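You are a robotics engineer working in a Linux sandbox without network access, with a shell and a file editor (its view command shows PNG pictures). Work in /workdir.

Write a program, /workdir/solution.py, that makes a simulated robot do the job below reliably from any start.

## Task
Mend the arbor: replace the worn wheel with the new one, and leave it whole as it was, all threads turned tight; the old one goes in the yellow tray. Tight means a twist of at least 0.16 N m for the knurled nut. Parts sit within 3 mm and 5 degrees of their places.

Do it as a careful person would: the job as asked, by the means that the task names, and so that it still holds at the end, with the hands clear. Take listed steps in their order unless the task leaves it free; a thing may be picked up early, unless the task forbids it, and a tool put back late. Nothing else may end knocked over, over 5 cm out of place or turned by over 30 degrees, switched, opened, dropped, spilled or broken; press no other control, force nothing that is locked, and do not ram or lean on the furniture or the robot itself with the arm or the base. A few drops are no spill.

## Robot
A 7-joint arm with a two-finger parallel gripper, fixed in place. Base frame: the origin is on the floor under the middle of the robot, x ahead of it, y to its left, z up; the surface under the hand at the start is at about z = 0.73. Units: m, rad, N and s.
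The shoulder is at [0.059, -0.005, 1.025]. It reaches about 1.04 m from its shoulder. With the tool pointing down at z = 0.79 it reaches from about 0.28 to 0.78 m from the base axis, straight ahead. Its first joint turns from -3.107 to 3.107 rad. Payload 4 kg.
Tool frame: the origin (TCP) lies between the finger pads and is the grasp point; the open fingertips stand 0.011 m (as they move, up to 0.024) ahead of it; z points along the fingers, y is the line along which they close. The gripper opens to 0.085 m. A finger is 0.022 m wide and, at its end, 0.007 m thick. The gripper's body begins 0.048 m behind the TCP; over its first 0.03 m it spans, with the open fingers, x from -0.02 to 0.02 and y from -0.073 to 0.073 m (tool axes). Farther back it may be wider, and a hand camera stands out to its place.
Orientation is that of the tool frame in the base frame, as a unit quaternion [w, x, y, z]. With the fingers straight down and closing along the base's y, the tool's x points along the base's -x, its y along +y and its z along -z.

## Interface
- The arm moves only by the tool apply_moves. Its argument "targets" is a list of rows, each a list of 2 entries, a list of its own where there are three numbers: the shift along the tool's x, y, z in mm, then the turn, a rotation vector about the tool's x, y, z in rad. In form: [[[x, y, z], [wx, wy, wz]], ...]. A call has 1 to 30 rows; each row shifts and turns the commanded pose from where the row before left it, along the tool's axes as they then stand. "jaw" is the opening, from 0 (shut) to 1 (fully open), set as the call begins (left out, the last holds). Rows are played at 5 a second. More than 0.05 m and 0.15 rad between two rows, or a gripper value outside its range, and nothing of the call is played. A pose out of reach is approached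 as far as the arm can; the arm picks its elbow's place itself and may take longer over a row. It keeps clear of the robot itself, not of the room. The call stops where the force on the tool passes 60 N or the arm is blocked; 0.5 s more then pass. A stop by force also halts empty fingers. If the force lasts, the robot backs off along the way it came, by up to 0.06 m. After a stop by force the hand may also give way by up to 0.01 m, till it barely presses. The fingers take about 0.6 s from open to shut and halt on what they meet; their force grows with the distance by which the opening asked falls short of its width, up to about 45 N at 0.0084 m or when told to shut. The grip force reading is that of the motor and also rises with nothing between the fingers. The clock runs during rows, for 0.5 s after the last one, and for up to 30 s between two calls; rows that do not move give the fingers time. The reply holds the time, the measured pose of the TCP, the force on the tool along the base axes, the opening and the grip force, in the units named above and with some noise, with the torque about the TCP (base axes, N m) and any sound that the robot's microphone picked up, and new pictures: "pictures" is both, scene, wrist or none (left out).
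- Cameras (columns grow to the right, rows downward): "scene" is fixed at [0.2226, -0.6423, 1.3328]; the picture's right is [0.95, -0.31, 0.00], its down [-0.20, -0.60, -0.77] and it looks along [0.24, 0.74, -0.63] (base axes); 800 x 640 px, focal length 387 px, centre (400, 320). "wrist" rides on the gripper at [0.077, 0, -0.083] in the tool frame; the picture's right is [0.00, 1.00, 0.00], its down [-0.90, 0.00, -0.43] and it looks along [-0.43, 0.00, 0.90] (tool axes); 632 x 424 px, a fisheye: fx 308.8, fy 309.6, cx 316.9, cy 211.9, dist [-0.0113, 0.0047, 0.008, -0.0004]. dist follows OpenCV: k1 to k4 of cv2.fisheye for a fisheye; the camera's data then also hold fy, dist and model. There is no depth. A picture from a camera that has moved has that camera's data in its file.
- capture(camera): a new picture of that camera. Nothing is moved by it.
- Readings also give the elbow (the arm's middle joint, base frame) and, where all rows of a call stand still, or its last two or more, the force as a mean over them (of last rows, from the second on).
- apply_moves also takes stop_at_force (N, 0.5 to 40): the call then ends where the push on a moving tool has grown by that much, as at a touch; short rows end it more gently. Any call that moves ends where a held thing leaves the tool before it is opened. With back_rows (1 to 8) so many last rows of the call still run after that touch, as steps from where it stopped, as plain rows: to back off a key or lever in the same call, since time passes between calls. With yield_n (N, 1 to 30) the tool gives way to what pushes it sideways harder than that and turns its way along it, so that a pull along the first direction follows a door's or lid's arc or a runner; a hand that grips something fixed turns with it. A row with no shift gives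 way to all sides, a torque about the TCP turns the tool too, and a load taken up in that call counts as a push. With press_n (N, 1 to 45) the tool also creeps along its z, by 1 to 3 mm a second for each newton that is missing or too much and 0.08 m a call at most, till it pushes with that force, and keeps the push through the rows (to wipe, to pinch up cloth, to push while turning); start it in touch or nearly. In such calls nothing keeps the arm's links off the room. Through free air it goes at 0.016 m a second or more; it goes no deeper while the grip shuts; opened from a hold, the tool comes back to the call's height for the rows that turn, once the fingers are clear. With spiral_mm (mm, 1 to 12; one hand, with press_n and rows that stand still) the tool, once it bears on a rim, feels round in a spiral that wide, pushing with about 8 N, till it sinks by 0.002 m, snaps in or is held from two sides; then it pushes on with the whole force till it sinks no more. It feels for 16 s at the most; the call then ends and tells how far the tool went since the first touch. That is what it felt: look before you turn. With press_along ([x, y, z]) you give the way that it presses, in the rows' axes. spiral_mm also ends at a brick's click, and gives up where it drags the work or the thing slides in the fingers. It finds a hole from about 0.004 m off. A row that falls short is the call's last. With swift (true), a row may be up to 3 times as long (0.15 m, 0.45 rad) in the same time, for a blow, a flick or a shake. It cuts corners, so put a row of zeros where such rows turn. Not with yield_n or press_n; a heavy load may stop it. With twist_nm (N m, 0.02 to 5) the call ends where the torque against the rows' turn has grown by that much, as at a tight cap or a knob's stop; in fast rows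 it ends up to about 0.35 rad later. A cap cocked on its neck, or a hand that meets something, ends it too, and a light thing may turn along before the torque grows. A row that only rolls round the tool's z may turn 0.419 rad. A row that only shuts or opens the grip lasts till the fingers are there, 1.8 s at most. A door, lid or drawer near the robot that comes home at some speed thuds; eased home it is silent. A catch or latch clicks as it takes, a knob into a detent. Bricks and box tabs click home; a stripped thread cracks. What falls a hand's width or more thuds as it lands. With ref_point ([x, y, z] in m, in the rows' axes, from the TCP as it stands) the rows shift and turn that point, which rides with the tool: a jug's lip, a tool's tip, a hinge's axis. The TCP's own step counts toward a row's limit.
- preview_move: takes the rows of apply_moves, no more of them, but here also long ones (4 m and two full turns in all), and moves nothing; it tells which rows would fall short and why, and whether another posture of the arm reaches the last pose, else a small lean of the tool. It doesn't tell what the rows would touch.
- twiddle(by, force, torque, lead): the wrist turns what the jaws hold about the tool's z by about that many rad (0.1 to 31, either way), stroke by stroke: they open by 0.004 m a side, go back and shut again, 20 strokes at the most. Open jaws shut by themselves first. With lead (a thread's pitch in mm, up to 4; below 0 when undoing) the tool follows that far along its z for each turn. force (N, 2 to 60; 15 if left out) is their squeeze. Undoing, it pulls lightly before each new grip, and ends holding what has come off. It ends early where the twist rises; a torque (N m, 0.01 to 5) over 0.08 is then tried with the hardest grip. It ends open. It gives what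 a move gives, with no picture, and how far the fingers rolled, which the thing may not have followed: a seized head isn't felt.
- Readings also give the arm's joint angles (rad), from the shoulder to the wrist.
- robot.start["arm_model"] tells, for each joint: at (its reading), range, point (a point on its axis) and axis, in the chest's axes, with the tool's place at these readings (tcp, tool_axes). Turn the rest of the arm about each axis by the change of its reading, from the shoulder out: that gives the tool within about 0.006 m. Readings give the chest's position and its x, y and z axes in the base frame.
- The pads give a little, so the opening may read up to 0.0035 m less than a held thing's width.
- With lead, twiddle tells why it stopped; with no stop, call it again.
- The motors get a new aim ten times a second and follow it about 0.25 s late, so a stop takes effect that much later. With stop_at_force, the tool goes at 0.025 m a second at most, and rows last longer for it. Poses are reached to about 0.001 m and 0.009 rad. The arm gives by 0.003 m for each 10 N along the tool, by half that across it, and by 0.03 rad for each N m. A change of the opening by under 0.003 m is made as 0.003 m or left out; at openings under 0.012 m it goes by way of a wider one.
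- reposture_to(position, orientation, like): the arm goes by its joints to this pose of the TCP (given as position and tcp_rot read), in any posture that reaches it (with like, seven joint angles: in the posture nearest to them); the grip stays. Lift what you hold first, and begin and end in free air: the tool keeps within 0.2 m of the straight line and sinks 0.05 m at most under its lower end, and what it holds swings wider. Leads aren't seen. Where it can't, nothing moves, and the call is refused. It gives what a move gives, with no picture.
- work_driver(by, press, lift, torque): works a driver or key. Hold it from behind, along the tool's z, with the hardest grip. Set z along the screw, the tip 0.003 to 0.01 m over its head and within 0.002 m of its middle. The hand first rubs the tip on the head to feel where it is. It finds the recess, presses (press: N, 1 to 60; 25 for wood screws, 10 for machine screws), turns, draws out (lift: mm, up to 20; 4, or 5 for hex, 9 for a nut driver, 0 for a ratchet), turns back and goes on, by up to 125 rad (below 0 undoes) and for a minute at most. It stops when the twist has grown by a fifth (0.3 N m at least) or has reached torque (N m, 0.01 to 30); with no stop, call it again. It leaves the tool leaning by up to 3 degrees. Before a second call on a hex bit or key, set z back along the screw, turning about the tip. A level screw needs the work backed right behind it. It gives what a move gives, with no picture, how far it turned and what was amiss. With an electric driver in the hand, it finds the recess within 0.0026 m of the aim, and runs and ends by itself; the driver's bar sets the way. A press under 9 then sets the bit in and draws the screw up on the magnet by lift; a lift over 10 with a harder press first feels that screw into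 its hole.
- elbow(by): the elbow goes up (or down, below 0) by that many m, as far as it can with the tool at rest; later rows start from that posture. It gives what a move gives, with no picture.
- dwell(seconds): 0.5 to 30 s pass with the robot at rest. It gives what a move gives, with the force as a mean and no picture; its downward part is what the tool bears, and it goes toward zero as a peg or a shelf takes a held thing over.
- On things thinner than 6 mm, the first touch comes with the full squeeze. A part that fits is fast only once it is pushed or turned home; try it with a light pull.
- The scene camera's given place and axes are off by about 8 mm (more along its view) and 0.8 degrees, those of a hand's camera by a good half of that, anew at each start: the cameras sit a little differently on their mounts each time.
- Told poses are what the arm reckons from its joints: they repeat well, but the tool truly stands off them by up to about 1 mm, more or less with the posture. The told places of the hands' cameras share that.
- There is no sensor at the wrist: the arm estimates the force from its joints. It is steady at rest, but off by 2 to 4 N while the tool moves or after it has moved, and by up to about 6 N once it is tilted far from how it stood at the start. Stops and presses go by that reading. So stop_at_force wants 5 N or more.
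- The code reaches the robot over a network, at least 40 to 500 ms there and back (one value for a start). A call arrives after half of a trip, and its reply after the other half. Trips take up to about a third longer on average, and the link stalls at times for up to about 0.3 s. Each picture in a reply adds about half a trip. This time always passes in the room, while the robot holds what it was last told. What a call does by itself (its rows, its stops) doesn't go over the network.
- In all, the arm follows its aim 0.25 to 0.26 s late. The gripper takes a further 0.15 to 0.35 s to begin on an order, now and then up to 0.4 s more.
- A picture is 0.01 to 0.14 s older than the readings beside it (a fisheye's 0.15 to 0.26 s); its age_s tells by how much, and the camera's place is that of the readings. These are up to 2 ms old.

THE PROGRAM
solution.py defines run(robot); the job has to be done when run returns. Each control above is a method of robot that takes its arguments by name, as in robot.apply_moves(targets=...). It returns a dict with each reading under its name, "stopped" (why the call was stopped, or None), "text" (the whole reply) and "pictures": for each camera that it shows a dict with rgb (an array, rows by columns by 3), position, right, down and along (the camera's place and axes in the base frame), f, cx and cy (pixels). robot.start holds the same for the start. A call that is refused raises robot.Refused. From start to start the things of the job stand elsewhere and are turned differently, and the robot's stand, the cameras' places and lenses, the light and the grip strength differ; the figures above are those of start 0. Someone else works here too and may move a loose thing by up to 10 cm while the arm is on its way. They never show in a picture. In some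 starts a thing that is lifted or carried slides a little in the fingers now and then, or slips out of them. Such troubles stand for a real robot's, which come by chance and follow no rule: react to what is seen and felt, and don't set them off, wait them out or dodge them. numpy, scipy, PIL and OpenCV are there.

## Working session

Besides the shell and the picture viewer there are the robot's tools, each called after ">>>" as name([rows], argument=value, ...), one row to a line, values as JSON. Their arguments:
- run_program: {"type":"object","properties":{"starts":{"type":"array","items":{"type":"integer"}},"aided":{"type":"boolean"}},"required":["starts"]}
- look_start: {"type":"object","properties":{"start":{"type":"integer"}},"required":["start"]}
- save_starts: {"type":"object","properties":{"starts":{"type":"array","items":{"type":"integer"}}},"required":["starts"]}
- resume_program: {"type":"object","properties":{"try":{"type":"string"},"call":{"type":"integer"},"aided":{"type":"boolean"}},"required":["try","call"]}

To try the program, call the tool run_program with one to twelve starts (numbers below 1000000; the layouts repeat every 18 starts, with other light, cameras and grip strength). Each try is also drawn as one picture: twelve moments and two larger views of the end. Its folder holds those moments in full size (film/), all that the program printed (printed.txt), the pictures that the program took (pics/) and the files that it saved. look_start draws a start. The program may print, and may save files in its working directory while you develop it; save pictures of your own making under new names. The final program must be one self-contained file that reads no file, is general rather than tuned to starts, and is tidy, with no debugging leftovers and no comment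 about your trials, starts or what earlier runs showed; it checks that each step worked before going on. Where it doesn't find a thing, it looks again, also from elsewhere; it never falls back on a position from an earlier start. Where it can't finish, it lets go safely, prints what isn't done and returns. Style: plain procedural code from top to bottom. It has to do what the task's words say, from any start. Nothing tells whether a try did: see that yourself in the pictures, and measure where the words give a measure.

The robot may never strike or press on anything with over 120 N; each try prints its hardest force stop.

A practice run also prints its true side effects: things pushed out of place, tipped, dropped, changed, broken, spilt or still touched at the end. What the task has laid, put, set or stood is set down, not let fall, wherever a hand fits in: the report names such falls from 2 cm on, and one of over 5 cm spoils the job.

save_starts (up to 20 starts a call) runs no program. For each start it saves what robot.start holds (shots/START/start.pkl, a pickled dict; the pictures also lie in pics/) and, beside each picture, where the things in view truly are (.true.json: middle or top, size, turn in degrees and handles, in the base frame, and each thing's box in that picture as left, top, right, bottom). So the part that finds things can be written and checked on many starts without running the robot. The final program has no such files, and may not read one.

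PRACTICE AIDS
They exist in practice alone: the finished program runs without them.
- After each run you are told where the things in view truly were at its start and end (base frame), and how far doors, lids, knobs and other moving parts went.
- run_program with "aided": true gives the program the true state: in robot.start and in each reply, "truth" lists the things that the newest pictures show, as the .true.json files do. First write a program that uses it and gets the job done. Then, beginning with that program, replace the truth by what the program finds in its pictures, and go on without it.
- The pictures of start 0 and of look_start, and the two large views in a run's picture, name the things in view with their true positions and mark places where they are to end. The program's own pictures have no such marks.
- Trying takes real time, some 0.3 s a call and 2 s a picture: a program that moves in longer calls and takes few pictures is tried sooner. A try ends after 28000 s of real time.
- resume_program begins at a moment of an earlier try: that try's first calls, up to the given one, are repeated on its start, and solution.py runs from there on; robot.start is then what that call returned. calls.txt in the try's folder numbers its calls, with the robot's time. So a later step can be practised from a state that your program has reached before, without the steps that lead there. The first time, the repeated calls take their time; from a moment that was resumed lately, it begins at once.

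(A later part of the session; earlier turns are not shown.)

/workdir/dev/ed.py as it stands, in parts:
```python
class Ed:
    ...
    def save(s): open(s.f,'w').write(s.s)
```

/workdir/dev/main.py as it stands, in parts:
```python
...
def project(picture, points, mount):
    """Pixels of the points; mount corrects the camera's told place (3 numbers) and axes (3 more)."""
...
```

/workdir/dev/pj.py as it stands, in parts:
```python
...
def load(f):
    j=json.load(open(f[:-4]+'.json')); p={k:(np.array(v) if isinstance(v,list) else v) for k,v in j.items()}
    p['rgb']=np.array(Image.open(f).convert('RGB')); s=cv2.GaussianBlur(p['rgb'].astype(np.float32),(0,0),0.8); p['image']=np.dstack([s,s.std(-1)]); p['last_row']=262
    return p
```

>>> run_program(starts=[5000,5001,5002,5003,5004,5005,5006,5007,5008,5009,5010,5011])

```text
start 5000: the program ran to its end; ended at 627 s after 323 calls; force stops 0; side effects: none; picture: runs/042_start5000/film.png
truly, at the start (base frame, m): arbor middle [0.543, -0.043, 0.796], turned -94.0 degrees; new wheel middle [0.524, 0.208, 0.747], turned 133.0 degrees; arbor flange middle [0.543, -0.043, 0.844], turned -94.0 degrees; knurled nut middle [0.543, -0.043, 0.857], turned -94.0 degrees; worn wheel middle [0.543, -0.043, 0.83], turned -94.0 degrees; tray top [0.624, -0.217, 0.734], turned -68.0 degrees; wheel board middle [0.563, 0.184, 0.74], turned -99.0 degrees; black plug middle [0.655, 0.479, 0.737], turned 90.0 degrees
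truly, at the end (base frame, m): arbor middle [0.543, -0.043, 0.796], turned -94.0 degrees; new wheel middle [0.543, -0.043, 0.83], turned -172.0 degrees; arbor flange middle [0.543, -0.043, 0.844], turned 8.0 degrees; knurled nut middle [0.543, -0.043, 0.857], turned -116.0 degrees; worn wheel middle [0.624, -0.216, 0.742], turned -67.0 degrees; tray top [0.624, -0.218, 0.734], turned -68.0 degrees; yellow tray middle [0.624, -0.218, 0.745], turned -68.0 degrees
Trying again: the worn wheel slipped out of the fingers.
Trying again: the new wheel slipped out of the fingers.
Done: the new wheel is on, the nut is tight and the worn wheel is in the tray.

start 5001: the program ran to its end; ended at 648 s after 325 calls; force stops 0; side effects: none; picture: runs/042_start5001/film.png
truly, at the start (base frame, m): arbor middle [0.651, -0.042, 0.796], turned -119.0 degrees; new wheel middle [0.517, 0.225, 0.747], turned -57.0 degrees; arbor flange middle [0.651, -0.042, 0.844], turned -119.0 degrees; knurled nut middle [0.651, -0.042, 0.857], turned -119.0 degrees; worn wheel middle [0.651, -0.042, 0.83], turned -119.0 degrees; tray top [0.53, -0.293, 0.734], turned -64.0 degrees; wheel board middle [0.557, 0.201, 0.74], turned -123.0 degrees; black plug middle [0.605, 0.429, 0.737], turned 90.0 degrees; black plug middle [0.605, 0.465, 0.737], turned 90.0 degrees; red plug middle [0.605, 0.486, 0.737], turned 90.0 degrees; black hose middle [0.711, 0.447, 0.734]
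truly, at the end (base frame, m): arbor middle [0.651, -0.042, 0.796], turned -119.0 degrees; new wheel middle [0.651, -0.042, 0.83], turned 1.0 degrees; arbor flange middle [0.651, -0.042, 0.844], turned -20.0 degrees; knurled nut middle [0.651, -0.042, 0.857], turned -139.0 degrees; worn wheel middle [0.532, -0.293, 0.742], turned -43.0 degrees; tray top [0.53, -0.293, 0.734], turned -64.0 degrees; yellow tray middle [0.53, -0.293, 0.745], turned -64.0 degrees
Trying again: the worn wheel slipped out of the fingers.
Done: the new wheel is on, the nut is tight and the worn wheel is in the tray.

start 5002: the program ran to its end; ended at 651 s after 304 calls; force stops 0; side effects: none; picture: runs/042_start5002/film.png
truly, at the start (base frame, m): arbor middle [0.715, -0.103, 0.796], turned -48.0 degrees; new wheel middle [0.683, 0.043, 0.747], turned 158.0 degrees; arbor flange middle [0.715, -0.103, 0.844], turned -48.0 degrees; knurled nut middle [0.715, -0.103, 0.857], turned -48.0 degrees; worn wheel middle [0.715, -0.103, 0.83], turned -48.0 degrees; tray top [0.707, -0.281, 0.734], turned -81.0 degrees
truly, at the end (base frame, m): arbor middle [0.715, -0.103, 0.796], turned -48.0 degrees; new wheel middle [0.715, -0.103, 0.83], turned -126.0 degrees; arbor flange middle [0.715, -0.103, 0.844], turned 49.0 degrees; knurled nut middle [0.715, -0.103, 0.857], turned -56.0 degrees; worn wheel middle [0.707, -0.28, 0.742], turned -31.0 degrees; tray top [0.707, -0.281, 0.734], turned -81.0 degrees; yellow tray middle [0.707, -0.281, 0.745], turned -81.0 degrees
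Trying again: the fingers did not close on the flange.
Done: the new wheel is on, the nut is tight and the worn wheel is in the tray.

start 5003: the program ran to its end; ended at 608 s after 300 calls; force stops 0; side effects: none; picture: runs/042_start5003/film.png
truly, at the start (base frame, m): arbor middle [0.646, 0.081, 0.796], turned -84.0 degrees; new wheel middle [0.515, 0.216, 0.746], turned 37.0 degrees; arbor flange middle [0.646, 0.081, 0.844], turned -84.0 degrees; knurled nut middle [0.646, 0.081, 0.857], turned -84.0 degrees; worn wheel middle [0.646, 0.081, 0.83], turned -84.0 degrees; tray top [0.574, -0.197, 0.734], turned -71.0 degrees; yellow tray middle [0.574, -0.197, 0.745], turned -71.0 degrees
truly, at the end (base frame, m): arbor middle [0.646, 0.081, 0.796], turned -84.0 degrees; new wheel middle [0.646, 0.081, 0.83], turned 132.0 degrees; arbor flange middle [0.646, 0.081, 0.844], turned 8.0 degrees; knurled nut middle [0.646, 0.081, 0.857], turned 125.0 degrees; worn wheel middle [0.575, -0.197, 0.742], turned -77.0 degrees; tray top [0.574, -0.198, 0.734], turned -71.0 degrees; yellow tray middle [0.574, -0.198, 0.745], turned -71.0 degrees
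Trying again: the flange slipped out of the fingers.
Done: the new wheel is on, the nut is tight and the worn wheel is in the tray.

start 5004: the program ran to its end; ended at 609 s after 313 calls; force stops 0; side effects: none; picture: runs/042_start5004/film.png
truly, at the start (base frame, m): arbor middle [0.569, 0.021, 0.796], turned -80.0 degrees; new wheel middle [0.49, 0.233, 0.747], turned -4.0 degrees; arbor flange middle [0.569, 0.021, 0.844], turned -80.0 degrees; knurled nut middle [0.569, 0.021, 0.857], turned -80.0 degrees; worn wheel middle [0.569, 0.021, 0.83], turned -80.0 degrees; tray top [0.51, -0.231, 0.734], turned -98.0 degrees; wheel board middle [0.53, 0.241, 0.74], turned -110.0 degrees
truly, at the end (base frame, m): arbor middle [0.569, 0.021, 0.796], turned -80.0 degrees; new wheel middle [0.569, 0.021, 0.83], turned 91.0 degrees; arbor flange middle [0.569, 0.021, 0.844], turned -3.0 degrees; knurled nut middle [0.569, 0.021, 0.857], turned 138.0 degrees; worn wheel middle [0.512, -0.231, 0.742], turned -90.0 degrees; tray top [0.51, -0.231, 0.734], turned -98.0 degrees; yellow tray middle [0.51, -0.231, 0.745], turned -98.0 degrees
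Done: the new wheel is on, the nut is tight and the worn wheel is in the tray.

start 5005: the program ran to its end; ended at 695 s after 342 calls; force stops 0; side effects: none; picture: runs/042_start5005/film.png
truly, at the start (base frame, m): arbor middle [0.754, -0.11, 0.796], turned -150.0 degrees; new wheel middle [0.68, 0.043, 0.747], turned 128.0 degrees; arbor flange middle [0.754, -0.11, 0.844], turned -150.0 degrees; knurled nut middle [0.754, -0.11, 0.857], turned -150.0 degrees; worn wheel middle [0.754, -0.11, 0.83], turned -150.0 degrees; tray top [0.709, -0.343, 0.734], turned -90.0 degrees
truly, at the end (base frame, m): arbor middle [0.754, -0.11, 0.796], turned -150.0 degrees; new wheel middle [0.754, -0.11, 0.83], turned -149.0 degrees; arbor flange middle [0.754, -0.11, 0.844], turned -52.0 degrees; knurled nut middle [0.754, -0.11, 0.857], turned 177.0 degrees; worn wheel middle [0.71, -0.343, 0.742], turned -140.0 degrees; tray top [0.709, -0.343, 0.734], turned -90.0 degrees; yellow tray middle [0.709, -0.343, 0.745], turned -90.0 degrees
Trying again: the new wheel slipped out of the fingers.
Trying again: the fingers did not close on the nut.
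Done: the new wheel is on, the nut is tight and the worn wheel is in the tray.

start 5006: the program ran to its end; ended at 686 s after 342 calls; force stops 0; side effects: none; picture: runs/042_start5006/film.png
truly, at the start (base frame, m): arbor middle [0.699, -0.155, 0.796], turned -115.0 degrees; new wheel middle [0.526, 0.139, 0.747], turned -26.0 degrees; arbor flange middle [0.699, -0.155, 0.844], turned -115.0 degrees; knurled nut middle [0.699, -0.155, 0.857], turned -115.0 degrees; worn wheel middle [0.699, -0.155, 0.83], turned -115.0 degrees; tray top [0.584, -0.398, 0.734], turned -71.0 degrees; yellow tray middle [0.584, -0.398, 0.745], turned -71.0 degrees
truly, at the end (base frame, m): arbor middle [0.699, -0.155, 0.796], turned -115.0 degrees; new wheel middle [0.699, -0.155, 0.83], turned 32.0 degrees; arbor flange middle [0.699, -0.155, 0.844], turned -38.0 degrees; knurled nut middle [0.699, -0.155, 0.857], turned -121.0 degrees; worn wheel middle [0.582, -0.397, 0.742], turned -83.0 degrees; tray top [0.584, -0.398, 0.734], turned -72.0 degrees; yellow tray middle [0.584, -0.398, 0.745], turned -72.0 degrees
Trying again: the flange slipped out of the fingers.
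Trying again: the flange slipped out of the fingers.
Trying again: the fingers did not close on the flange.
Done: the new wheel is on, the nut is tight and the worn wheel is in the tray.

start 5007: the program ran to its end; ended at 646 s after 315 calls; force stops 0; side effects: none; picture: runs/042_start5007/film.png
truly, at the start (base frame, m): arbor middle [0.63, 0.034, 0.796], turned -57.0 degrees; new wheel middle [0.576, 0.208, 0.747], turned -44.0 degrees; arbor flange middle [0.63, 0.034, 0.844], turned -57.0 degrees; knurled nut middle [0.63, 0.034, 0.857], turned -57.0 degrees; worn wheel middle [0.63, 0.034, 0.83], turned -57.0 degrees; tray top [0.498, -0.195, 0.734], turned -85.0 degrees; wheel board middle [0.534, 0.233, 0.74], turned -88.0 degrees; black plug middle [0.606, 0.479, 0.737], turned 90.0 degrees; black plug middle [0.606, 0.515, 0.737], turned 90.0 degrees; red plug middle [0.606, 0.536, 0.737], turned 90.0 degrees; red plug middle [0.606, 0.572, 0.737], turned 90.0 degrees
truly, at the end (base frame, m): arbor middle [0.63, 0.034, 0.796], turned -57.0 degrees; new wheel middle [0.63, 0.034, 0.83], turned 11.0 degrees; arbor flange middle [0.63, 0.034, 0.844], turned 41.0 degrees; knurled nut middle [0.63, 0.034, 0.857], turned -102.0 degrees; worn wheel middle [0.499, -0.194, 0.742], turned -55.0 degrees; tray top [0.498, -0.195, 0.734], turned -85.0 degrees; yellow tray middle [0.498, -0.195, 0.745], turned -85.0 degrees
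Trying again: the nut slipped out of the fingers.
Trying again: the nut slipped out of the fingers.
Done: the new wheel is on, the nut is tight and the worn wheel is in the tray.

start 5008: the program ran to its end; ended at 702 s after 320 calls; force stops 0; side effects: none; picture: runs/042_start5008/film.png
truly, at the start (base frame, m): arbor middle [0.675, -0.137, 0.796], turned -61.0 degrees; new wheel middle [0.778, 0.06, 0.746], turned -127.0 degrees; arbor flange middle [0.675, -0.137, 0.844], turned -61.0 degrees; knurled nut middle [0.675, -0.137, 0.857], turned -61.0 degrees; worn wheel middle [0.675, -0.137, 0.83], turned -61.0 degrees; tray top [0.7, -0.359, 0.734], turned -93.0 degrees; wheel board middle [0.695, 0.073, 0.74], turned -82.0 degrees; yellow tray middle [0.7, -0.359, 0.745], turned -93.0 degrees
truly, at the end (base frame, m): arbor middle [0.675, -0.137, 0.796], turned -61.0 degrees; new wheel middle [0.675, -0.137, 0.83], turned -92.0 degrees; arbor flange middle [0.675, -0.137, 0.844], turned 34.0 degrees; knurled nut middle [0.675, -0.137, 0.857], turned -88.0 degrees; worn wheel middle [0.702, -0.358, 0.742], turned -51.0 degrees; tray top [0.7, -0.359, 0.734], turned -93.0 degrees; yellow tray middle [0.7, -0.359, 0.745], turned -93.0 degrees
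Trying again: the nut slipped out of the fingers.
Done: the new wheel is on, the nut is tight and the worn wheel is in the tray.

start 5009: the program ran to its end; ended at 573 s after 295 calls; force stops 0; side effects: none; picture: runs/042_start5009/film.png
truly, at the start (base frame, m): arbor middle [0.666, 0.065, 0.796], turned -104.0 degrees; new wheel middle [0.55, 0.191, 0.747], turned -97.0 degrees; arbor flange middle [0.666, 0.065, 0.844], turned -104.0 degrees; knurled nut middle [0.666, 0.065, 0.857], turned -104.0 degrees; worn wheel middle [0.666, 0.065, 0.83], turned -104.0 degrees; tray top [0.62, -0.144, 0.734], turned -103.0 degrees; wheel board middle [0.606, 0.268, 0.74], turned -100.0 degrees; yellow tray middle [0.62, -0.144, 0.745], turned -103.0 degrees
truly, at the end (base frame, m): arbor middle [0.666, 0.065, 0.796], turned -104.0 degrees; new wheel middle [0.666, 0.065, 0.83], turned -18.0 degrees; arbor flange middle [0.666, 0.064, 0.844], turned 10.0 degrees; knurled nut middle [0.666, 0.065, 0.857], turned -129.0 degrees; worn wheel middle [0.62, -0.144, 0.742], turned -118.0 degrees; tray top [0.622, -0.144, 0.734], turned -103.0 degrees; yellow tray middle [0.622, -0.144, 0.745], turned -103.0 degrees
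Trying again: the flange slipped out of the fingers.
Trying again: the flange is not where it was seen.
Done: the new wheel is on, the nut is tight and the worn wheel is in the tray.

start 5010: the program ran to its end; ended at 629 s after 317 calls; force stops 0; side effects: none; picture: runs/042_start5010/film.png
truly, at the start (base frame, m): arbor middle [0.672, -0.092, 0.796], turned -136.0 degrees; new wheel middle [0.745, 0.061, 0.747], turned 90.0 degrees; arbor flange middle [0.672, -0.092, 0.844], turned -136.0 degrees; knurled nut middle [0.672, -0.092, 0.857], turned -136.0 degrees; worn wheel middle [0.672, -0.092, 0.83], turned -136.0 degrees; tray top [0.659, -0.346, 0.734], turned -74.0 degrees
truly, at the end (base frame, m): arbor middle [0.672, -0.092, 0.796], turned -136.0 degrees; new wheel middle [0.673, -0.092, 0.83], turned 167.0 degrees; arbor flange middle [0.673, -0.092, 0.844], turned -52.0 degrees; knurled nut middle [0.672, -0.092, 0.857], turned -145.0 degrees; worn wheel middle [0.66, -0.346, 0.742], turned -112.0 degrees; tray top [0.659, -0.346, 0.734], turned -74.0 degrees; yellow tray middle [0.659, -0.346, 0.745], turned -74.0 degrees
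Trying again: the fingers did not close on the flange.
Done: the new wheel is on, the nut is tight and the worn wheel is in the tray.

start 5011: the program ran to its end; ended at 745 s after 310 calls; force stops 0; side effects: none; picture: runs/042_start5011/film.png
truly, at the start (base frame, m): arbor middle [0.633, -0.15, 0.796], turned -95.0 degrees; new wheel middle [0.588, 0.052, 0.747], turned -20.0 degrees; arbor flange middle [0.633, -0.15, 0.844], turned -95.0 degrees; knurled nut middle [0.633, -0.15, 0.857], turned -95.0 degrees; worn wheel middle [0.633, -0.15, 0.83], turned -95.0 degrees; tray top [0.546, -0.33, 0.734], turned -91.0 degrees; wheel board middle [0.621, 0.134, 0.74], turned -76.0 degrees; black plug middle [0.655, 0.379, 0.737], turned 90.0 degrees
truly, at the end (base frame, m): arbor middle [0.633, -0.15, 0.796], turned -95.0 degrees; new wheel middle [0.633, -0.15, 0.83], turned 50.0 degrees; arbor flange middle [0.633, -0.15, 0.844], turned -15.0 degrees; knurled nut middle [0.633, -0.15, 0.857], turned -120.0 degrees; worn wheel middle [0.547, -0.331, 0.742], turned -80.0 degrees; tray top [0.546, -0.33, 0.734], turned -91.0 degrees; yellow tray middle [0.546, -0.33, 0.745], turned -91.0 degrees
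Done: the new wheel is on, the nut is tight and the worn wheel is in the tray.
```

```bash
cd /workdir/dev && python3 tr.py 035_start4109 164 176 | grep -E "SNAP|!!|grip>" | cut -c1-210; python3 tr.py 035_start4102 214 226 | grep -E "SNAP|!!|grip>" | cut -c1-210; ls /workdir/runs/042_start5006/film /workdir/runs/042_start5006/pics | head -40
```

```text
166 SNAP run>put_on>pick_up>snap new wh[0.667, 0.065, 0.83]/0 arbor [0.522, -0.032, 0.736]/0 knurle[0.508, 0.048, 0.737]/0 worn w[0.621, -0.142, 0.742]/0
170 380s run>put_on>pick_up>close_in>grip>set_opening x1 {'jaw': 0.0} p[0.522, -0.031, 0.7547] F[-1.0, 1.0, -0.0] Tz-0.06 w0.0 
171 382s run>put_on>pick_up>close_in>grip>set_opening x1 {'jaw': 0.565} p[0.522, -0.031, 0.7547] F[-0.0, 1.0, -0.0] Tz-0.04 w0.0481 
   !! put_on: the fingers did not close on the flange
175 SNAP run>put_on>pick_up>search>look>snap new wh[0.667, 0.065, 0.83]/0 arbor [0.428, -0.018, 0.736]/0 knurle[0.508, 0.048, 0.737]/0 worn w[0.621, -0.142, 0.742]/0
216 SNAP run>put_on>pick_up>snap new wh[0.715, -0.103, 0.83]/0 arbor [0.715, -0.104, 0.844]/0 knurle[0.575, -0.067, 0.737]/0 worn w[0.707, -0.281, 0.742]/0
220 437s run>put_on>pick_up>close_in>grip>set_opening x1 {'jaw': 0.0} p[0.577, -0.0667, 0.7579] F[-0.0, -0.0, 0.0] Tz0.33 w0.0 
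221 439s run>put_on>pick_up>close_in>grip>set_opening x1 {'jaw': 0.494} p[0.577, -0.0666, 0.7579] F[-0.0, -0.0, 0.0] Tz0.34 w0.0425 
   !! put_on: the fingers did not close on the nut
225 SNAP run>put_on>pick_up>search>look>snap new wh[0.715, -0.103, 0.83]/0 arbor [0.715, -0.104, 0.844]/0 knurle[0.58, 0.007, 0.737]/0 worn w[0.707, -0.281, 0.742]/0
/workdir/runs/042_start5006/film:
00_0s.png
01_26s.png
02_65s.png
03_95s.png
04_124s.png
05_155s.png
06_224s.png
07_280s.png
08_348s.png
09_433s.png
10_594s.png
11_686s.png

/workdir/runs/042_start5006/pics:
000_scene.json
000_scene.png
000_wrist.json
000_wrist.png
004_wrist.json
004_wrist.png
007_wrist.json
007_wrist.png
009_wrist.json
009_wrist.png
011_wrist.json
011_wrist.png
014_wrist.json
014_wrist.png
017_wrist.json
017_wrist.png
019_wrist.json
019_wrist.png
021_wrist.json
021_wrist.png
024_wrist.json
024_wrist.png
035_wrist.json
035_wrist.png
112_wrist.json
```

View /workdir/runs/042_start5006/film.png

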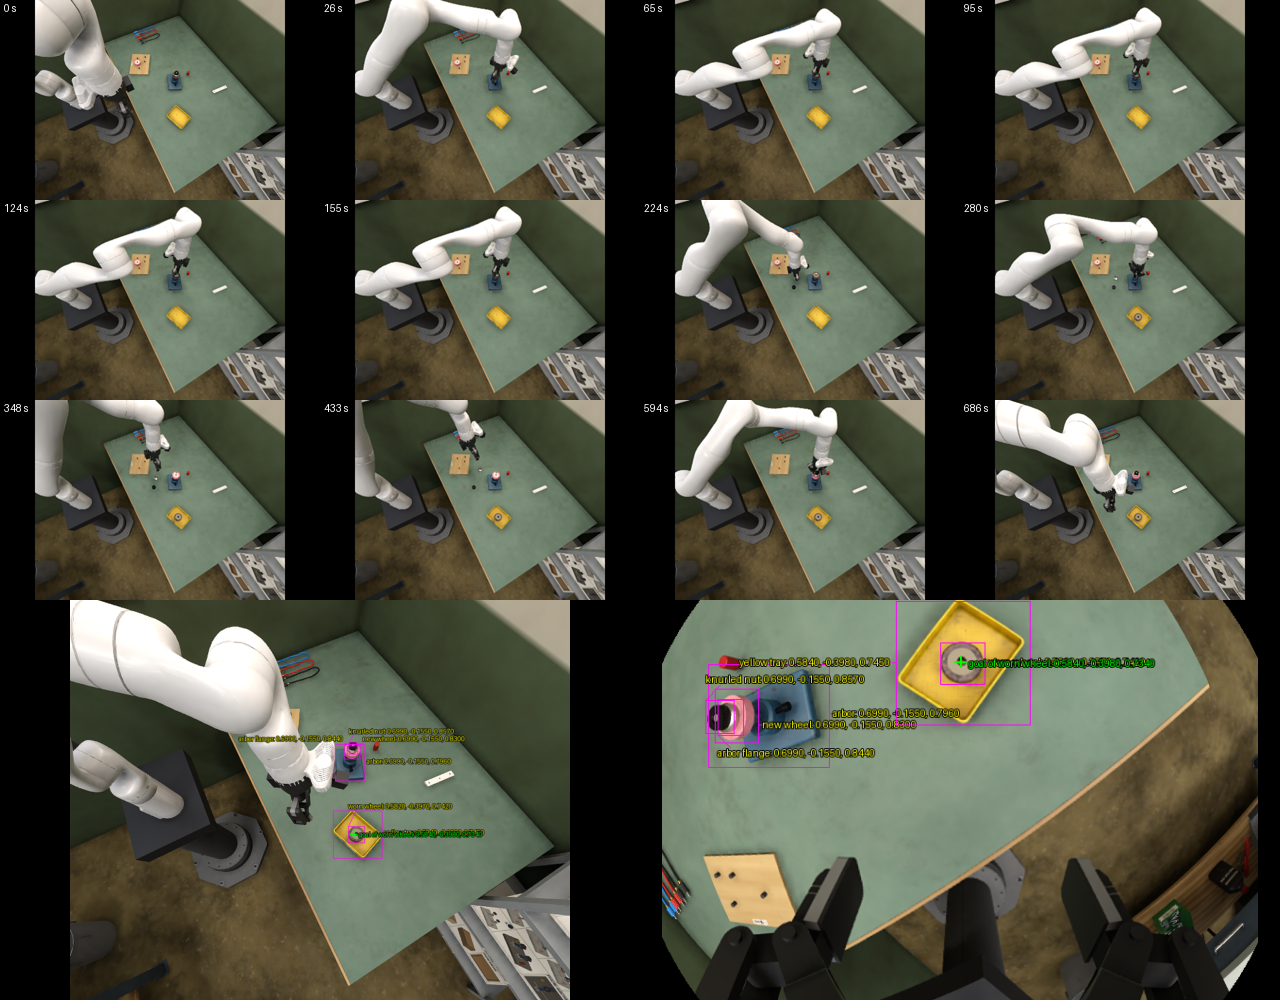

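```bash
cd /workdir/dev && cat > t23.py <<'E'
import sys,glob,json,numpy as np,cv2
from PIL import Image,ImageDraw
sys.path.insert(0,'.'); import main as M
ARB={14:(.543,-.043),15:(.651,-.042),16:(.715,-.103),17:(.646,.081),0:(.569,.021),1:(.754,-.11),2:(.699,-.155),3:(.63,.034),4:(.675,-.137),5:(.666,.065),6:(.672,-.092),7:(.633,-.15),8:(.541,-.136),9:(.765,-.058),10:(.729,.103),11:(.545,-.018),12:(.489,-.005),13:(.74,.005)}
ds=sorted(glob.glob(f'/workdir/runs/{sys.argv[1]}_start*')); sheet=Image.new('RGB',(4*300,3*300))
for i,d in enumerate(ds):
    n=int(d.split('start')[-1]); f=sorted(glob.glob(d+'/pics/*_wrist.png'),key=lambda f:int(f.split('/')[-1].split('_')[0]))[-1]
    p=json.load(open(f[:-4]+'.json')); p={k:(np.array(v) if isinstance(v,list) else v) for k,v in p.items()}
    if 'f' not in p: print(p.keys())
    u,v=M.project(p,np.array([*ARB[n%18],0.838]),np.zeros(6))
    im=Image.open(f).convert('RGB').crop((int(u)-40,int(v)-40,int(u)+40,int(v)+40)).resize((300,300),Image.BICUBIC)
    ImageDraw.Draw(im).text((4,4),str(n),fill='yellow'); sheet.paste(im,(i%4*300,i//4*300))
sheet.save('/tmp/ends.png')
E
python3 t23.py 042
```

```text
(no output)
```

View /tmp/ends.png

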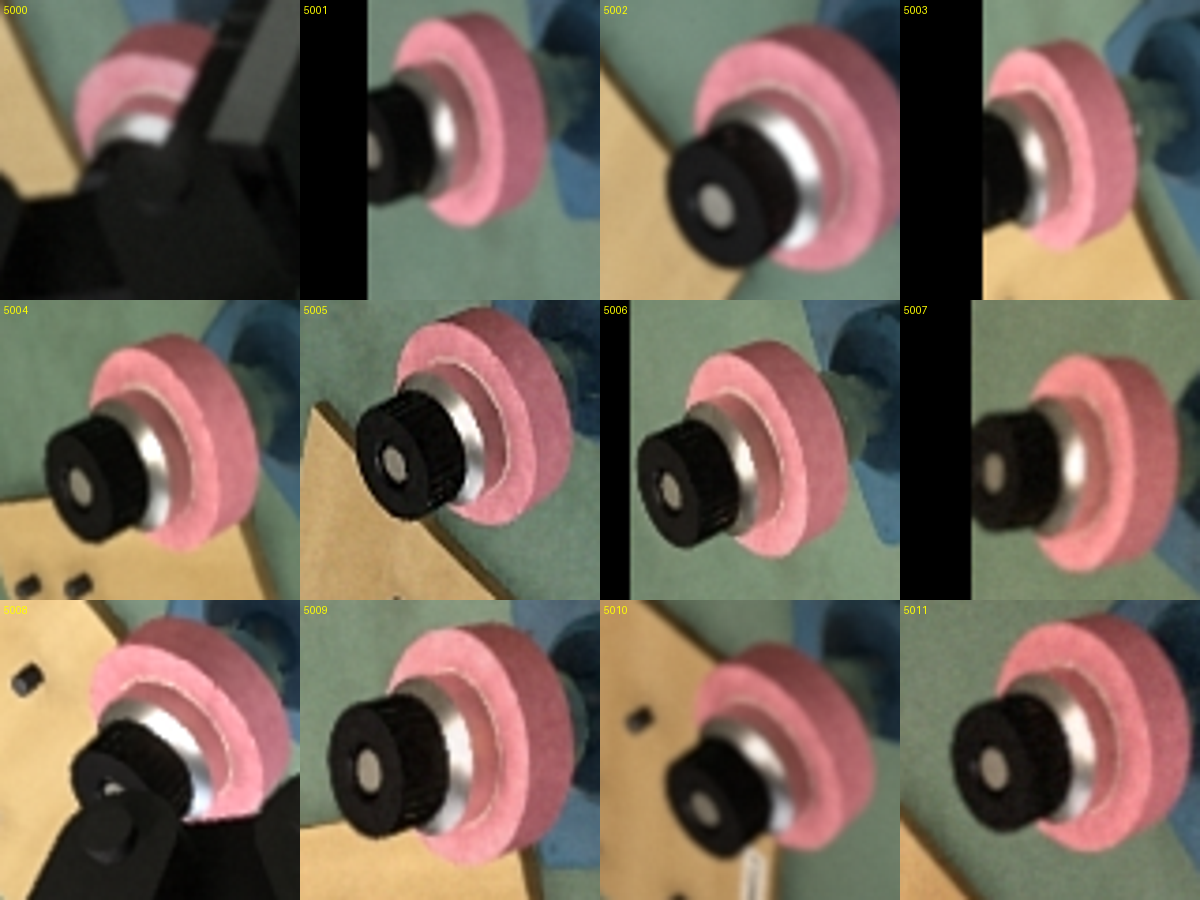

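>>> run_program(starts=[5012,5013,5014,5015,5016,5017,5018,5019,5020,5021,5022,5023])

```text
start 5012: the program ran to its end; ended at 670 s after 306 calls; force stops 0; side effects: none; picture: runs/043_start5012/film.png
truly, at the start (base frame, m): arbor middle [0.541, -0.136, 0.796], turned -77.0 degrees; new wheel middle [0.492, 0.004, 0.747], turned 6.0 degrees; arbor flange middle [0.541, -0.136, 0.844], turned -77.0 degrees; knurled nut middle [0.541, -0.136, 0.857], turned -77.0 degrees; worn wheel middle [0.541, -0.136, 0.83], turned -77.0 degrees; tray top [0.547, -0.339, 0.734], turned -90.0 degrees; yellow tray middle [0.547, -0.339, 0.745], turned -90.0 degrees
truly, at the end (base frame, m): arbor middle [0.541, -0.136, 0.796], turned -77.0 degrees; new wheel middle [0.542, -0.135, 0.83], turned 61.0 degrees; arbor flange middle [0.542, -0.135, 0.844], turned 27.0 degrees; knurled nut middle [0.541, -0.136, 0.857], turned -109.0 degrees; worn wheel middle [0.548, -0.337, 0.742], turned -60.0 degrees; tray top [0.547, -0.34, 0.734], turned -90.0 degrees; yellow tray middle [0.547, -0.34, 0.745], turned -90.0 degrees; end stop middle [0.775, -0.145, 0.752], turned -103.0 degrees
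Done: the new wheel is on, the nut is tight and the worn wheel is in the tray.

start 5013: the program ran to its end; ended at 639 s after 300 calls; force stops 0; side effects: none; picture: runs/043_start5013/film.png
truly, at the start (base frame, m): arbor middle [0.765, -0.058, 0.796], turned -43.0 degrees; new wheel middle [0.7, 0.225, 0.747], turned 178.0 degrees; arbor flange middle [0.765, -0.058, 0.844], turned -43.0 degrees; knurled nut middle [0.765, -0.058, 0.857], turned -43.0 degrees; worn wheel middle [0.765, -0.058, 0.83], turned -43.0 degrees; tray top [0.676, -0.287, 0.734], turned -72.0 degrees; wheel board middle [0.689, 0.18, 0.74], turned -80.0 degrees
truly, at the end (base frame, m): arbor middle [0.765, -0.058, 0.796], turned -43.0 degrees; new wheel middle [0.765, -0.058, 0.83], turned -116.0 degrees; arbor flange middle [0.765, -0.058, 0.844], turned 55.0 degrees; knurled nut middle [0.765, -0.058, 0.857], turned -50.0 degrees; worn wheel middle [0.674, -0.286, 0.742], turned -19.0 degrees; tray top [0.676, -0.287, 0.734], turned -72.0 degrees; yellow tray middle [0.676, -0.287, 0.745], turned -72.0 degrees
Done: the new wheel is on, the nut is tight and the worn wheel is in the tray.

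start 5014: the program ran to its end; ended at 606 s after 291 calls; force stops 0; side effects: none; picture: runs/043_start5014/film.png
truly, at the start (base frame, m): arbor middle [0.729, 0.103, 0.796], turned -88.0 degrees; new wheel middle [0.528, 0.225, 0.747], turned -116.0 degrees; arbor flange middle [0.729, 0.103, 0.844], turned -88.0 degrees; knurled nut middle [0.729, 0.103, 0.857], turned -88.0 degrees; worn wheel middle [0.729, 0.103, 0.83], turned -88.0 degrees; tray top [0.623, -0.146, 0.734], turned -123.0 degrees; yellow tray middle [0.623, -0.146, 0.745], turned -123.0 degrees
truly, at the end (base frame, m): arbor middle [0.729, 0.103, 0.796], turned -88.0 degrees; new wheel middle [0.729, 0.103, 0.83], turned -42.0 degrees; arbor flange middle [0.729, 0.103, 0.844], turned 10.0 degrees; knurled nut middle [0.729, 0.103, 0.857], turned -98.0 degrees; worn wheel middle [0.622, -0.146, 0.742], turned -137.0 degrees; tray top [0.623, -0.147, 0.734], turned -123.0 degrees; yellow tray middle [0.623, -0.147, 0.745], turned -123.0 degrees
Done: the new wheel is on, the nut is tight and the worn wheel is in the tray.

start 5015: the program ran to its end; ended at 615 s after 292 calls; force stops 0; side effects: none; picture: runs/043_start5015/film.png
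truly, at the start (base frame, m): arbor middle [0.545, -0.018, 0.796], turned -31.0 degrees; new wheel middle [0.537, 0.206, 0.747], turned -143.0 degrees; arbor flange middle [0.545, -0.018, 0.844], turned -31.0 degrees; knurled nut middle [0.545, -0.018, 0.857], turned -31.0 degrees; worn wheel middle [0.545, -0.018, 0.83], turned -31.0 degrees; tray top [0.622, -0.252, 0.734], turned -93.0 degrees; yellow tray middle [0.622, -0.252, 0.745], turned -93.0 degrees
truly, at the end (base frame, m): arbor middle [0.545, -0.018, 0.796], turned -31.0 degrees; new wheel middle [0.545, -0.018, 0.83], turned -85.0 degrees; arbor flange middle [0.545, -0.018, 0.844], turned 78.0 degrees; knurled nut middle [0.545, -0.018, 0.857], turned -86.0 degrees; worn wheel middle [0.623, -0.253, 0.742], turned -31.0 degrees; tray top [0.622, -0.252, 0.734], turned -93.0 degrees; yellow tray middle [0.622, -0.252, 0.745], turned -93.0 degrees; end stop middle [0.825, -0.045, 0.752], turned -103.0 degrees
Done: the new wheel is on, the nut is tight and the worn wheel is in the tray.

start 5016: the program ran to its end; ended at 651 s after 319 calls; force stops 0; side effects: none; picture: runs/043_start5016/film.png
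truly, at the start (base frame, m): arbor middle [0.489, -0.005, 0.796], turned -109.0 degrees; new wheel middle [0.564, 0.207, 0.747], turned 133.0 degrees; arbor flange middle [0.489, -0.005, 0.844], turned -109.0 degrees; knurled nut middle [0.489, -0.005, 0.857], turned -109.0 degrees; worn wheel middle [0.489, -0.005, 0.83], turned -109.0 degrees; tray top [0.605, -0.225, 0.734], turned -92.0 degrees; yellow tray middle [0.605, -0.225, 0.745], turned -92.0 degrees
truly, at the end (base frame, m): arbor middle [0.489, -0.005, 0.796], turned -109.0 degrees; new wheel middle [0.489, -0.005, 0.83], turned -161.0 degrees; arbor flange middle [0.489, -0.005, 0.844], turned -48.0 degrees; knurled nut middle [0.489, -0.005, 0.857], turned -138.0 degrees; worn wheel middle [0.604, -0.226, 0.742], turned -110.0 degrees; tray top [0.606, -0.225, 0.734], turned -92.0 degrees; yellow tray middle [0.606, -0.225, 0.745], turned -92.0 degrees
Trying again: the nut slipped out of the fingers.
Done: the new wheel is on, the nut is tight and the worn wheel is in the tray.

start 5017: the program ran to its end; ended at 696 s after 308 calls; force stops 0; side effects: none; picture: runs/043_start5017/film.png
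truly, at the start (base frame, m): arbor middle [0.74, 0.005, 0.796], turned -47.0 degrees; new wheel middle [0.66, 0.232, 0.747], turned -159.0 degrees; arbor flange middle [0.74, 0.005, 0.844], turned -47.0 degrees; knurled nut middle [0.74, 0.005, 0.857], turned -47.0 degrees; worn wheel middle [0.74, 0.005, 0.83], turned -47.0 degrees; tray top [0.753, -0.187, 0.734], turned -123.0 degrees; wheel board middle [0.664, 0.205, 0.74], turned -91.0 degrees
truly, at the end (base frame, m): arbor middle [0.74, 0.005, 0.796], turned -47.0 degrees; new wheel middle [0.74, 0.005, 0.83], turned -69.0 degrees; arbor flange middle [0.74, 0.005, 0.844], turned 51.0 degrees; knurled nut middle [0.74, 0.005, 0.857], turned -35.0 degrees; worn wheel middle [0.752, -0.187, 0.742], turned -78.0 degrees; tray top [0.753, -0.187, 0.734], turned -123.0 degrees; yellow tray middle [0.753, -0.187, 0.745], turned -123.0 degrees
Trying again: the nut slipped out of the fingers.
Done: the new wheel is on, the nut is tight and the worn wheel is in the tray.

start 5018: the program ran to its end; ended at 622 s after 304 calls; force stops 0; side effects: none; picture: runs/043_start5018/film.png
truly, at the start (base frame, m): arbor middle [0.543, -0.043, 0.796], turned -94.0 degrees; new wheel middle [0.524, 0.208, 0.747], turned 133.0 degrees; arbor flange middle [0.543, -0.043, 0.844], turned -94.0 degrees; knurled nut middle [0.543, -0.043, 0.857], turned -94.0 degrees; worn wheel middle [0.543, -0.043, 0.83], turned -94.0 degrees; tray top [0.624, -0.217, 0.734], turned -68.0 degrees; yellow tray middle [0.624, -0.217, 0.745], turned -68.0 degrees
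truly, at the end (base frame, m): arbor middle [0.543, -0.043, 0.796], turned -94.0 degrees; new wheel middle [0.543, -0.043, 0.83], turned -169.0 degrees; arbor flange middle [0.543, -0.043, 0.844], turned 2.0 degrees; knurled nut middle [0.543, -0.043, 0.857], turned -123.0 degrees; worn wheel middle [0.623, -0.217, 0.742], turned -62.0 degrees; tray top [0.624, -0.217, 0.734], turned -68.0 degrees; yellow tray middle [0.624, -0.217, 0.745], turned -68.0 degrees
Trying again: the fingers did not close on the flange.
Done: the new wheel is on, the nut is tight and the worn wheel is in the tray.

start 5019: the program ran to its end; ended at 571 s after 290 calls; force stops 0; side effects: none; picture: runs/043_start5019/film.png
truly, at the start (base frame, m): arbor middle [0.651, -0.043, 0.796], turned -119.0 degrees; new wheel middle [0.517, 0.224, 0.747], turned -57.0 degrees; arbor flange middle [0.651, -0.043, 0.844], turned -119.0 degrees; knurled nut middle [0.651, -0.043, 0.857], turned -119.0 degrees; worn wheel middle [0.651, -0.043, 0.83], turned -119.0 degrees; tray top [0.53, -0.293, 0.734], turned -64.0 degrees; wheel board middle [0.557, 0.201, 0.74], turned -123.0 degrees
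truly, at the end (base frame, m): arbor middle [0.65, -0.043, 0.796], turned -119.0 degrees; new wheel middle [0.65, -0.043, 0.83], turned 3.0 degrees; arbor flange middle [0.65, -0.042, 0.844], turned -19.0 degrees; knurled nut middle [0.65, -0.043, 0.857], turned -141.0 degrees; worn wheel middle [0.531, -0.292, 0.742], turned -89.0 degrees; tray top [0.531, -0.293, 0.734], turned -64.0 degrees; yellow tray middle [0.531, -0.293, 0.745], turned -64.0 degrees
Done: the new wheel is on, the nut is tight and the worn wheel is in the tray.

start 5020: the program ran to its end; ended at 617 s after 300 calls; force stops 0; side effects: none; picture: runs/043_start5020/film.png
truly, at the start (base frame, m): arbor middle [0.715, -0.103, 0.796], turned -48.0 degrees; new wheel middle [0.683, 0.043, 0.747], turned 158.0 degrees; arbor flange middle [0.715, -0.103, 0.844], turned -48.0 degrees; knurled nut middle [0.715, -0.103, 0.857], turned -48.0 degrees; worn wheel middle [0.715, -0.103, 0.83], turned -48.0 degrees; tray top [0.707, -0.281, 0.734], turned -81.0 degrees; wheel board middle [0.724, 0.145, 0.74], turned -71.0 degrees
truly, at the end (base frame, m): arbor middle [0.715, -0.103, 0.796], turned -48.0 degrees; new wheel middle [0.715, -0.103, 0.83], turned -125.0 degrees; arbor flange middle [0.715, -0.103, 0.844], turned 47.0 degrees; knurled nut middle [0.715, -0.103, 0.857], turned -57.0 degrees; worn wheel middle [0.707, -0.28, 0.742], turned -30.0 degrees; tray top [0.707, -0.281, 0.734], turned -81.0 degrees; yellow tray middle [0.707, -0.281, 0.745], turned -81.0 degrees
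Done: the new wheel is on, the nut is tight and the worn wheel is in the tray.

start 5021: the program ran to its end; ended at 626 s after 285 calls; force stops 0; side effects: none; picture: runs/043_start5021/film.png
truly, at the start (base frame, m): arbor middle [0.646, 0.081, 0.796], turned -84.0 degrees; new wheel middle [0.515, 0.216, 0.746], turned 37.0 degrees; arbor flange middle [0.646, 0.081, 0.844], turned -84.0 degrees; knurled nut middle [0.646, 0.081, 0.857], turned -84.0 degrees; worn wheel middle [0.646, 0.081, 0.83], turned -84.0 degrees; tray top [0.574, -0.197, 0.734], turned -71.0 degrees; wheel board middle [0.595, 0.285, 0.74], turned -90.0 degrees
truly, at the end (base frame, m): arbor middle [0.646, 0.081, 0.796], turned -84.0 degrees; new wheel middle [0.646, 0.082, 0.83], turned 132.0 degrees; arbor flange middle [0.646, 0.081, 0.844], turned 18.0 degrees; knurled nut middle [0.646, 0.081, 0.857], turned -113.0 degrees; worn wheel middle [0.575, -0.197, 0.742], turned -73.0 degrees; tray top [0.574, -0.197, 0.734], turned -71.0 degrees; yellow tray middle [0.574, -0.197, 0.745], turned -71.0 degrees
Done: the new wheel is on, the nut is tight and the worn wheel is in the tray.

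start 5022: the program ran to its end; ended at 564 s after 295 calls; force stops 0; side effects: none; picture: runs/043_start5022/film.png
truly, at the start (base frame, m): arbor middle [0.569, 0.021, 0.796], turned -80.0 degrees; new wheel middle [0.49, 0.233, 0.747], turned -4.0 degrees; arbor flange middle [0.569, 0.021, 0.844], turned -80.0 degrees; knurled nut middle [0.569, 0.021, 0.857], turned -80.0 degrees; worn wheel middle [0.569, 0.021, 0.83], turned -80.0 degrees; tray top [0.51, -0.231, 0.734], turned -98.0 degrees; yellow tray middle [0.51, -0.231, 0.745], turned -98.0 degrees
truly, at the end (base frame, m): arbor middle [0.569, 0.021, 0.796], turned -80.0 degrees; new wheel middle [0.569, 0.021, 0.83], turned 91.0 degrees; arbor flange middle [0.569, 0.021, 0.844], turned -9.0 degrees; knurled nut middle [0.569, 0.021, 0.857], turned -131.0 degrees; worn wheel middle [0.511, -0.231, 0.742], turned -91.0 degrees; tray top [0.51, -0.231, 0.734], turned -98.0 degrees; yellow tray middle [0.51, -0.231, 0.745], turned -98.0 degrees
Done: the new wheel is on, the nut is tight and the worn wheel is in the tray.

start 5023: the program ran to its end; ended at 594 s after 287 calls; force stops 0; side effects: none; picture: runs/043_start5023/film.png
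truly, at the start (base frame, m): arbor middle [0.754, -0.11, 0.796], turned -150.0 degrees; new wheel middle [0.68, 0.043, 0.747], turned 128.0 degrees; arbor flange middle [0.754, -0.11, 0.844], turned -150.0 degrees; knurled nut middle [0.754, -0.11, 0.857], turned -150.0 degrees; worn wheel middle [0.754, -0.11, 0.83], turned -150.0 degrees; tray top [0.709, -0.343, 0.734], turned -90.0 degrees; wheel board middle [0.71, 0.157, 0.74], turned -66.0 degrees
truly, at the end (base frame, m): arbor middle [0.754, -0.11, 0.796], turned -150.0 degrees; new wheel middle [0.754, -0.11, 0.83], turned -156.0 degrees; arbor flange middle [0.755, -0.11, 0.844], turned -52.0 degrees; knurled nut middle [0.754, -0.11, 0.857], turned 173.0 degrees; worn wheel middle [0.709, -0.343, 0.742], turned -140.0 degrees; tray top [0.709, -0.343, 0.734], turned -90.0 degrees; yellow tray middle [0.709, -0.343, 0.745], turned -90.0 degrees
Done: the new wheel is on, the nut is tight and the worn wheel is in the tray.
```

```bash
cd /workdir/dev && python3 t23.py 043
```

```text
(no output)
```

View /tmp/ends.png

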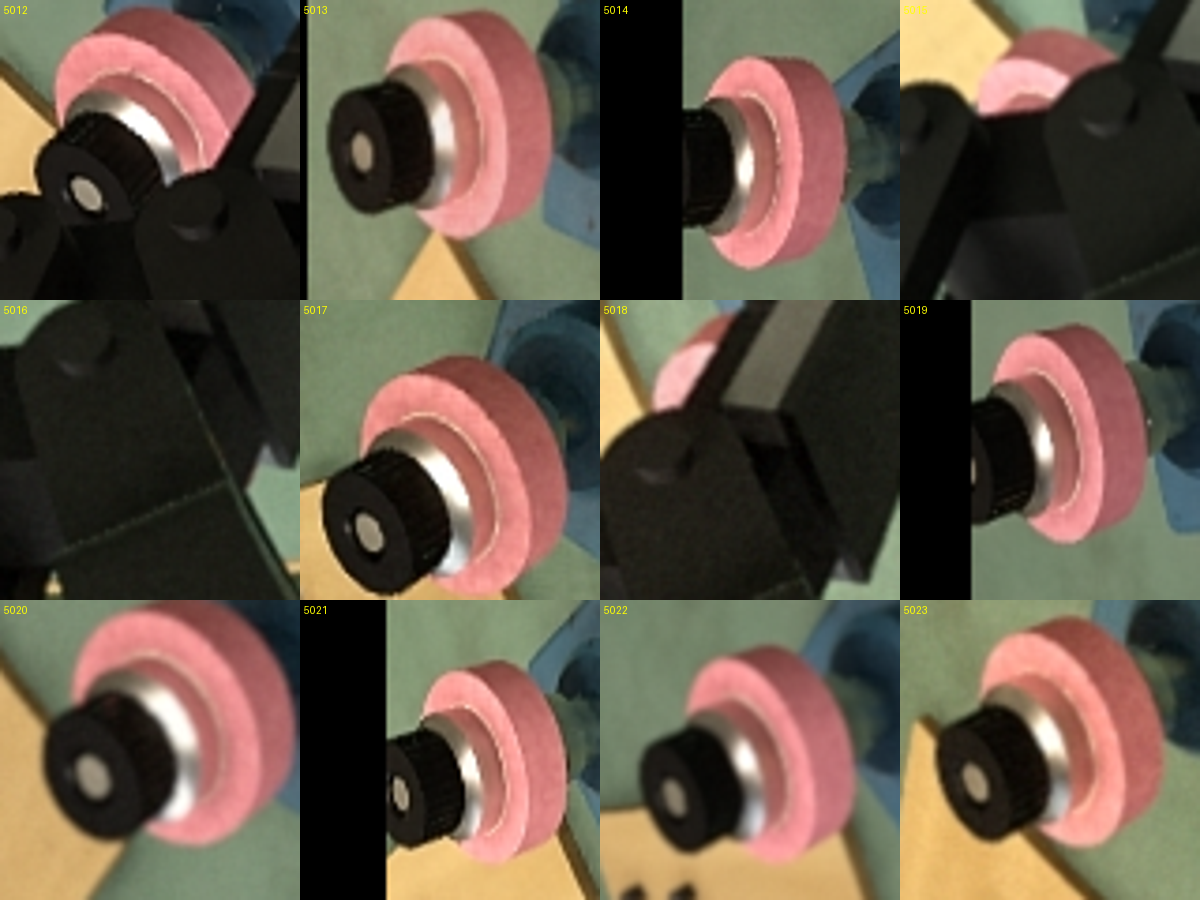

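```bash
cd /workdir && cmp solution.py dev/main.py && cmp solution.py runs/042_start5000/solution.py && cmp solution.py runs/043_start5023/solution.py && echo same; F="runs/042_*/printed.txt runs/043_*/printed.txt"; echo done $(grep -l "^Done" $F | wc -l); echo slips $(cat $F | grep -c slipped) in $(grep -l slipped $F | wc -l); echo missed $(grep -lE "did not close|not where" $F | wc -l)
```

```text
same
done 24
slips 13 in 10
missed 6
```

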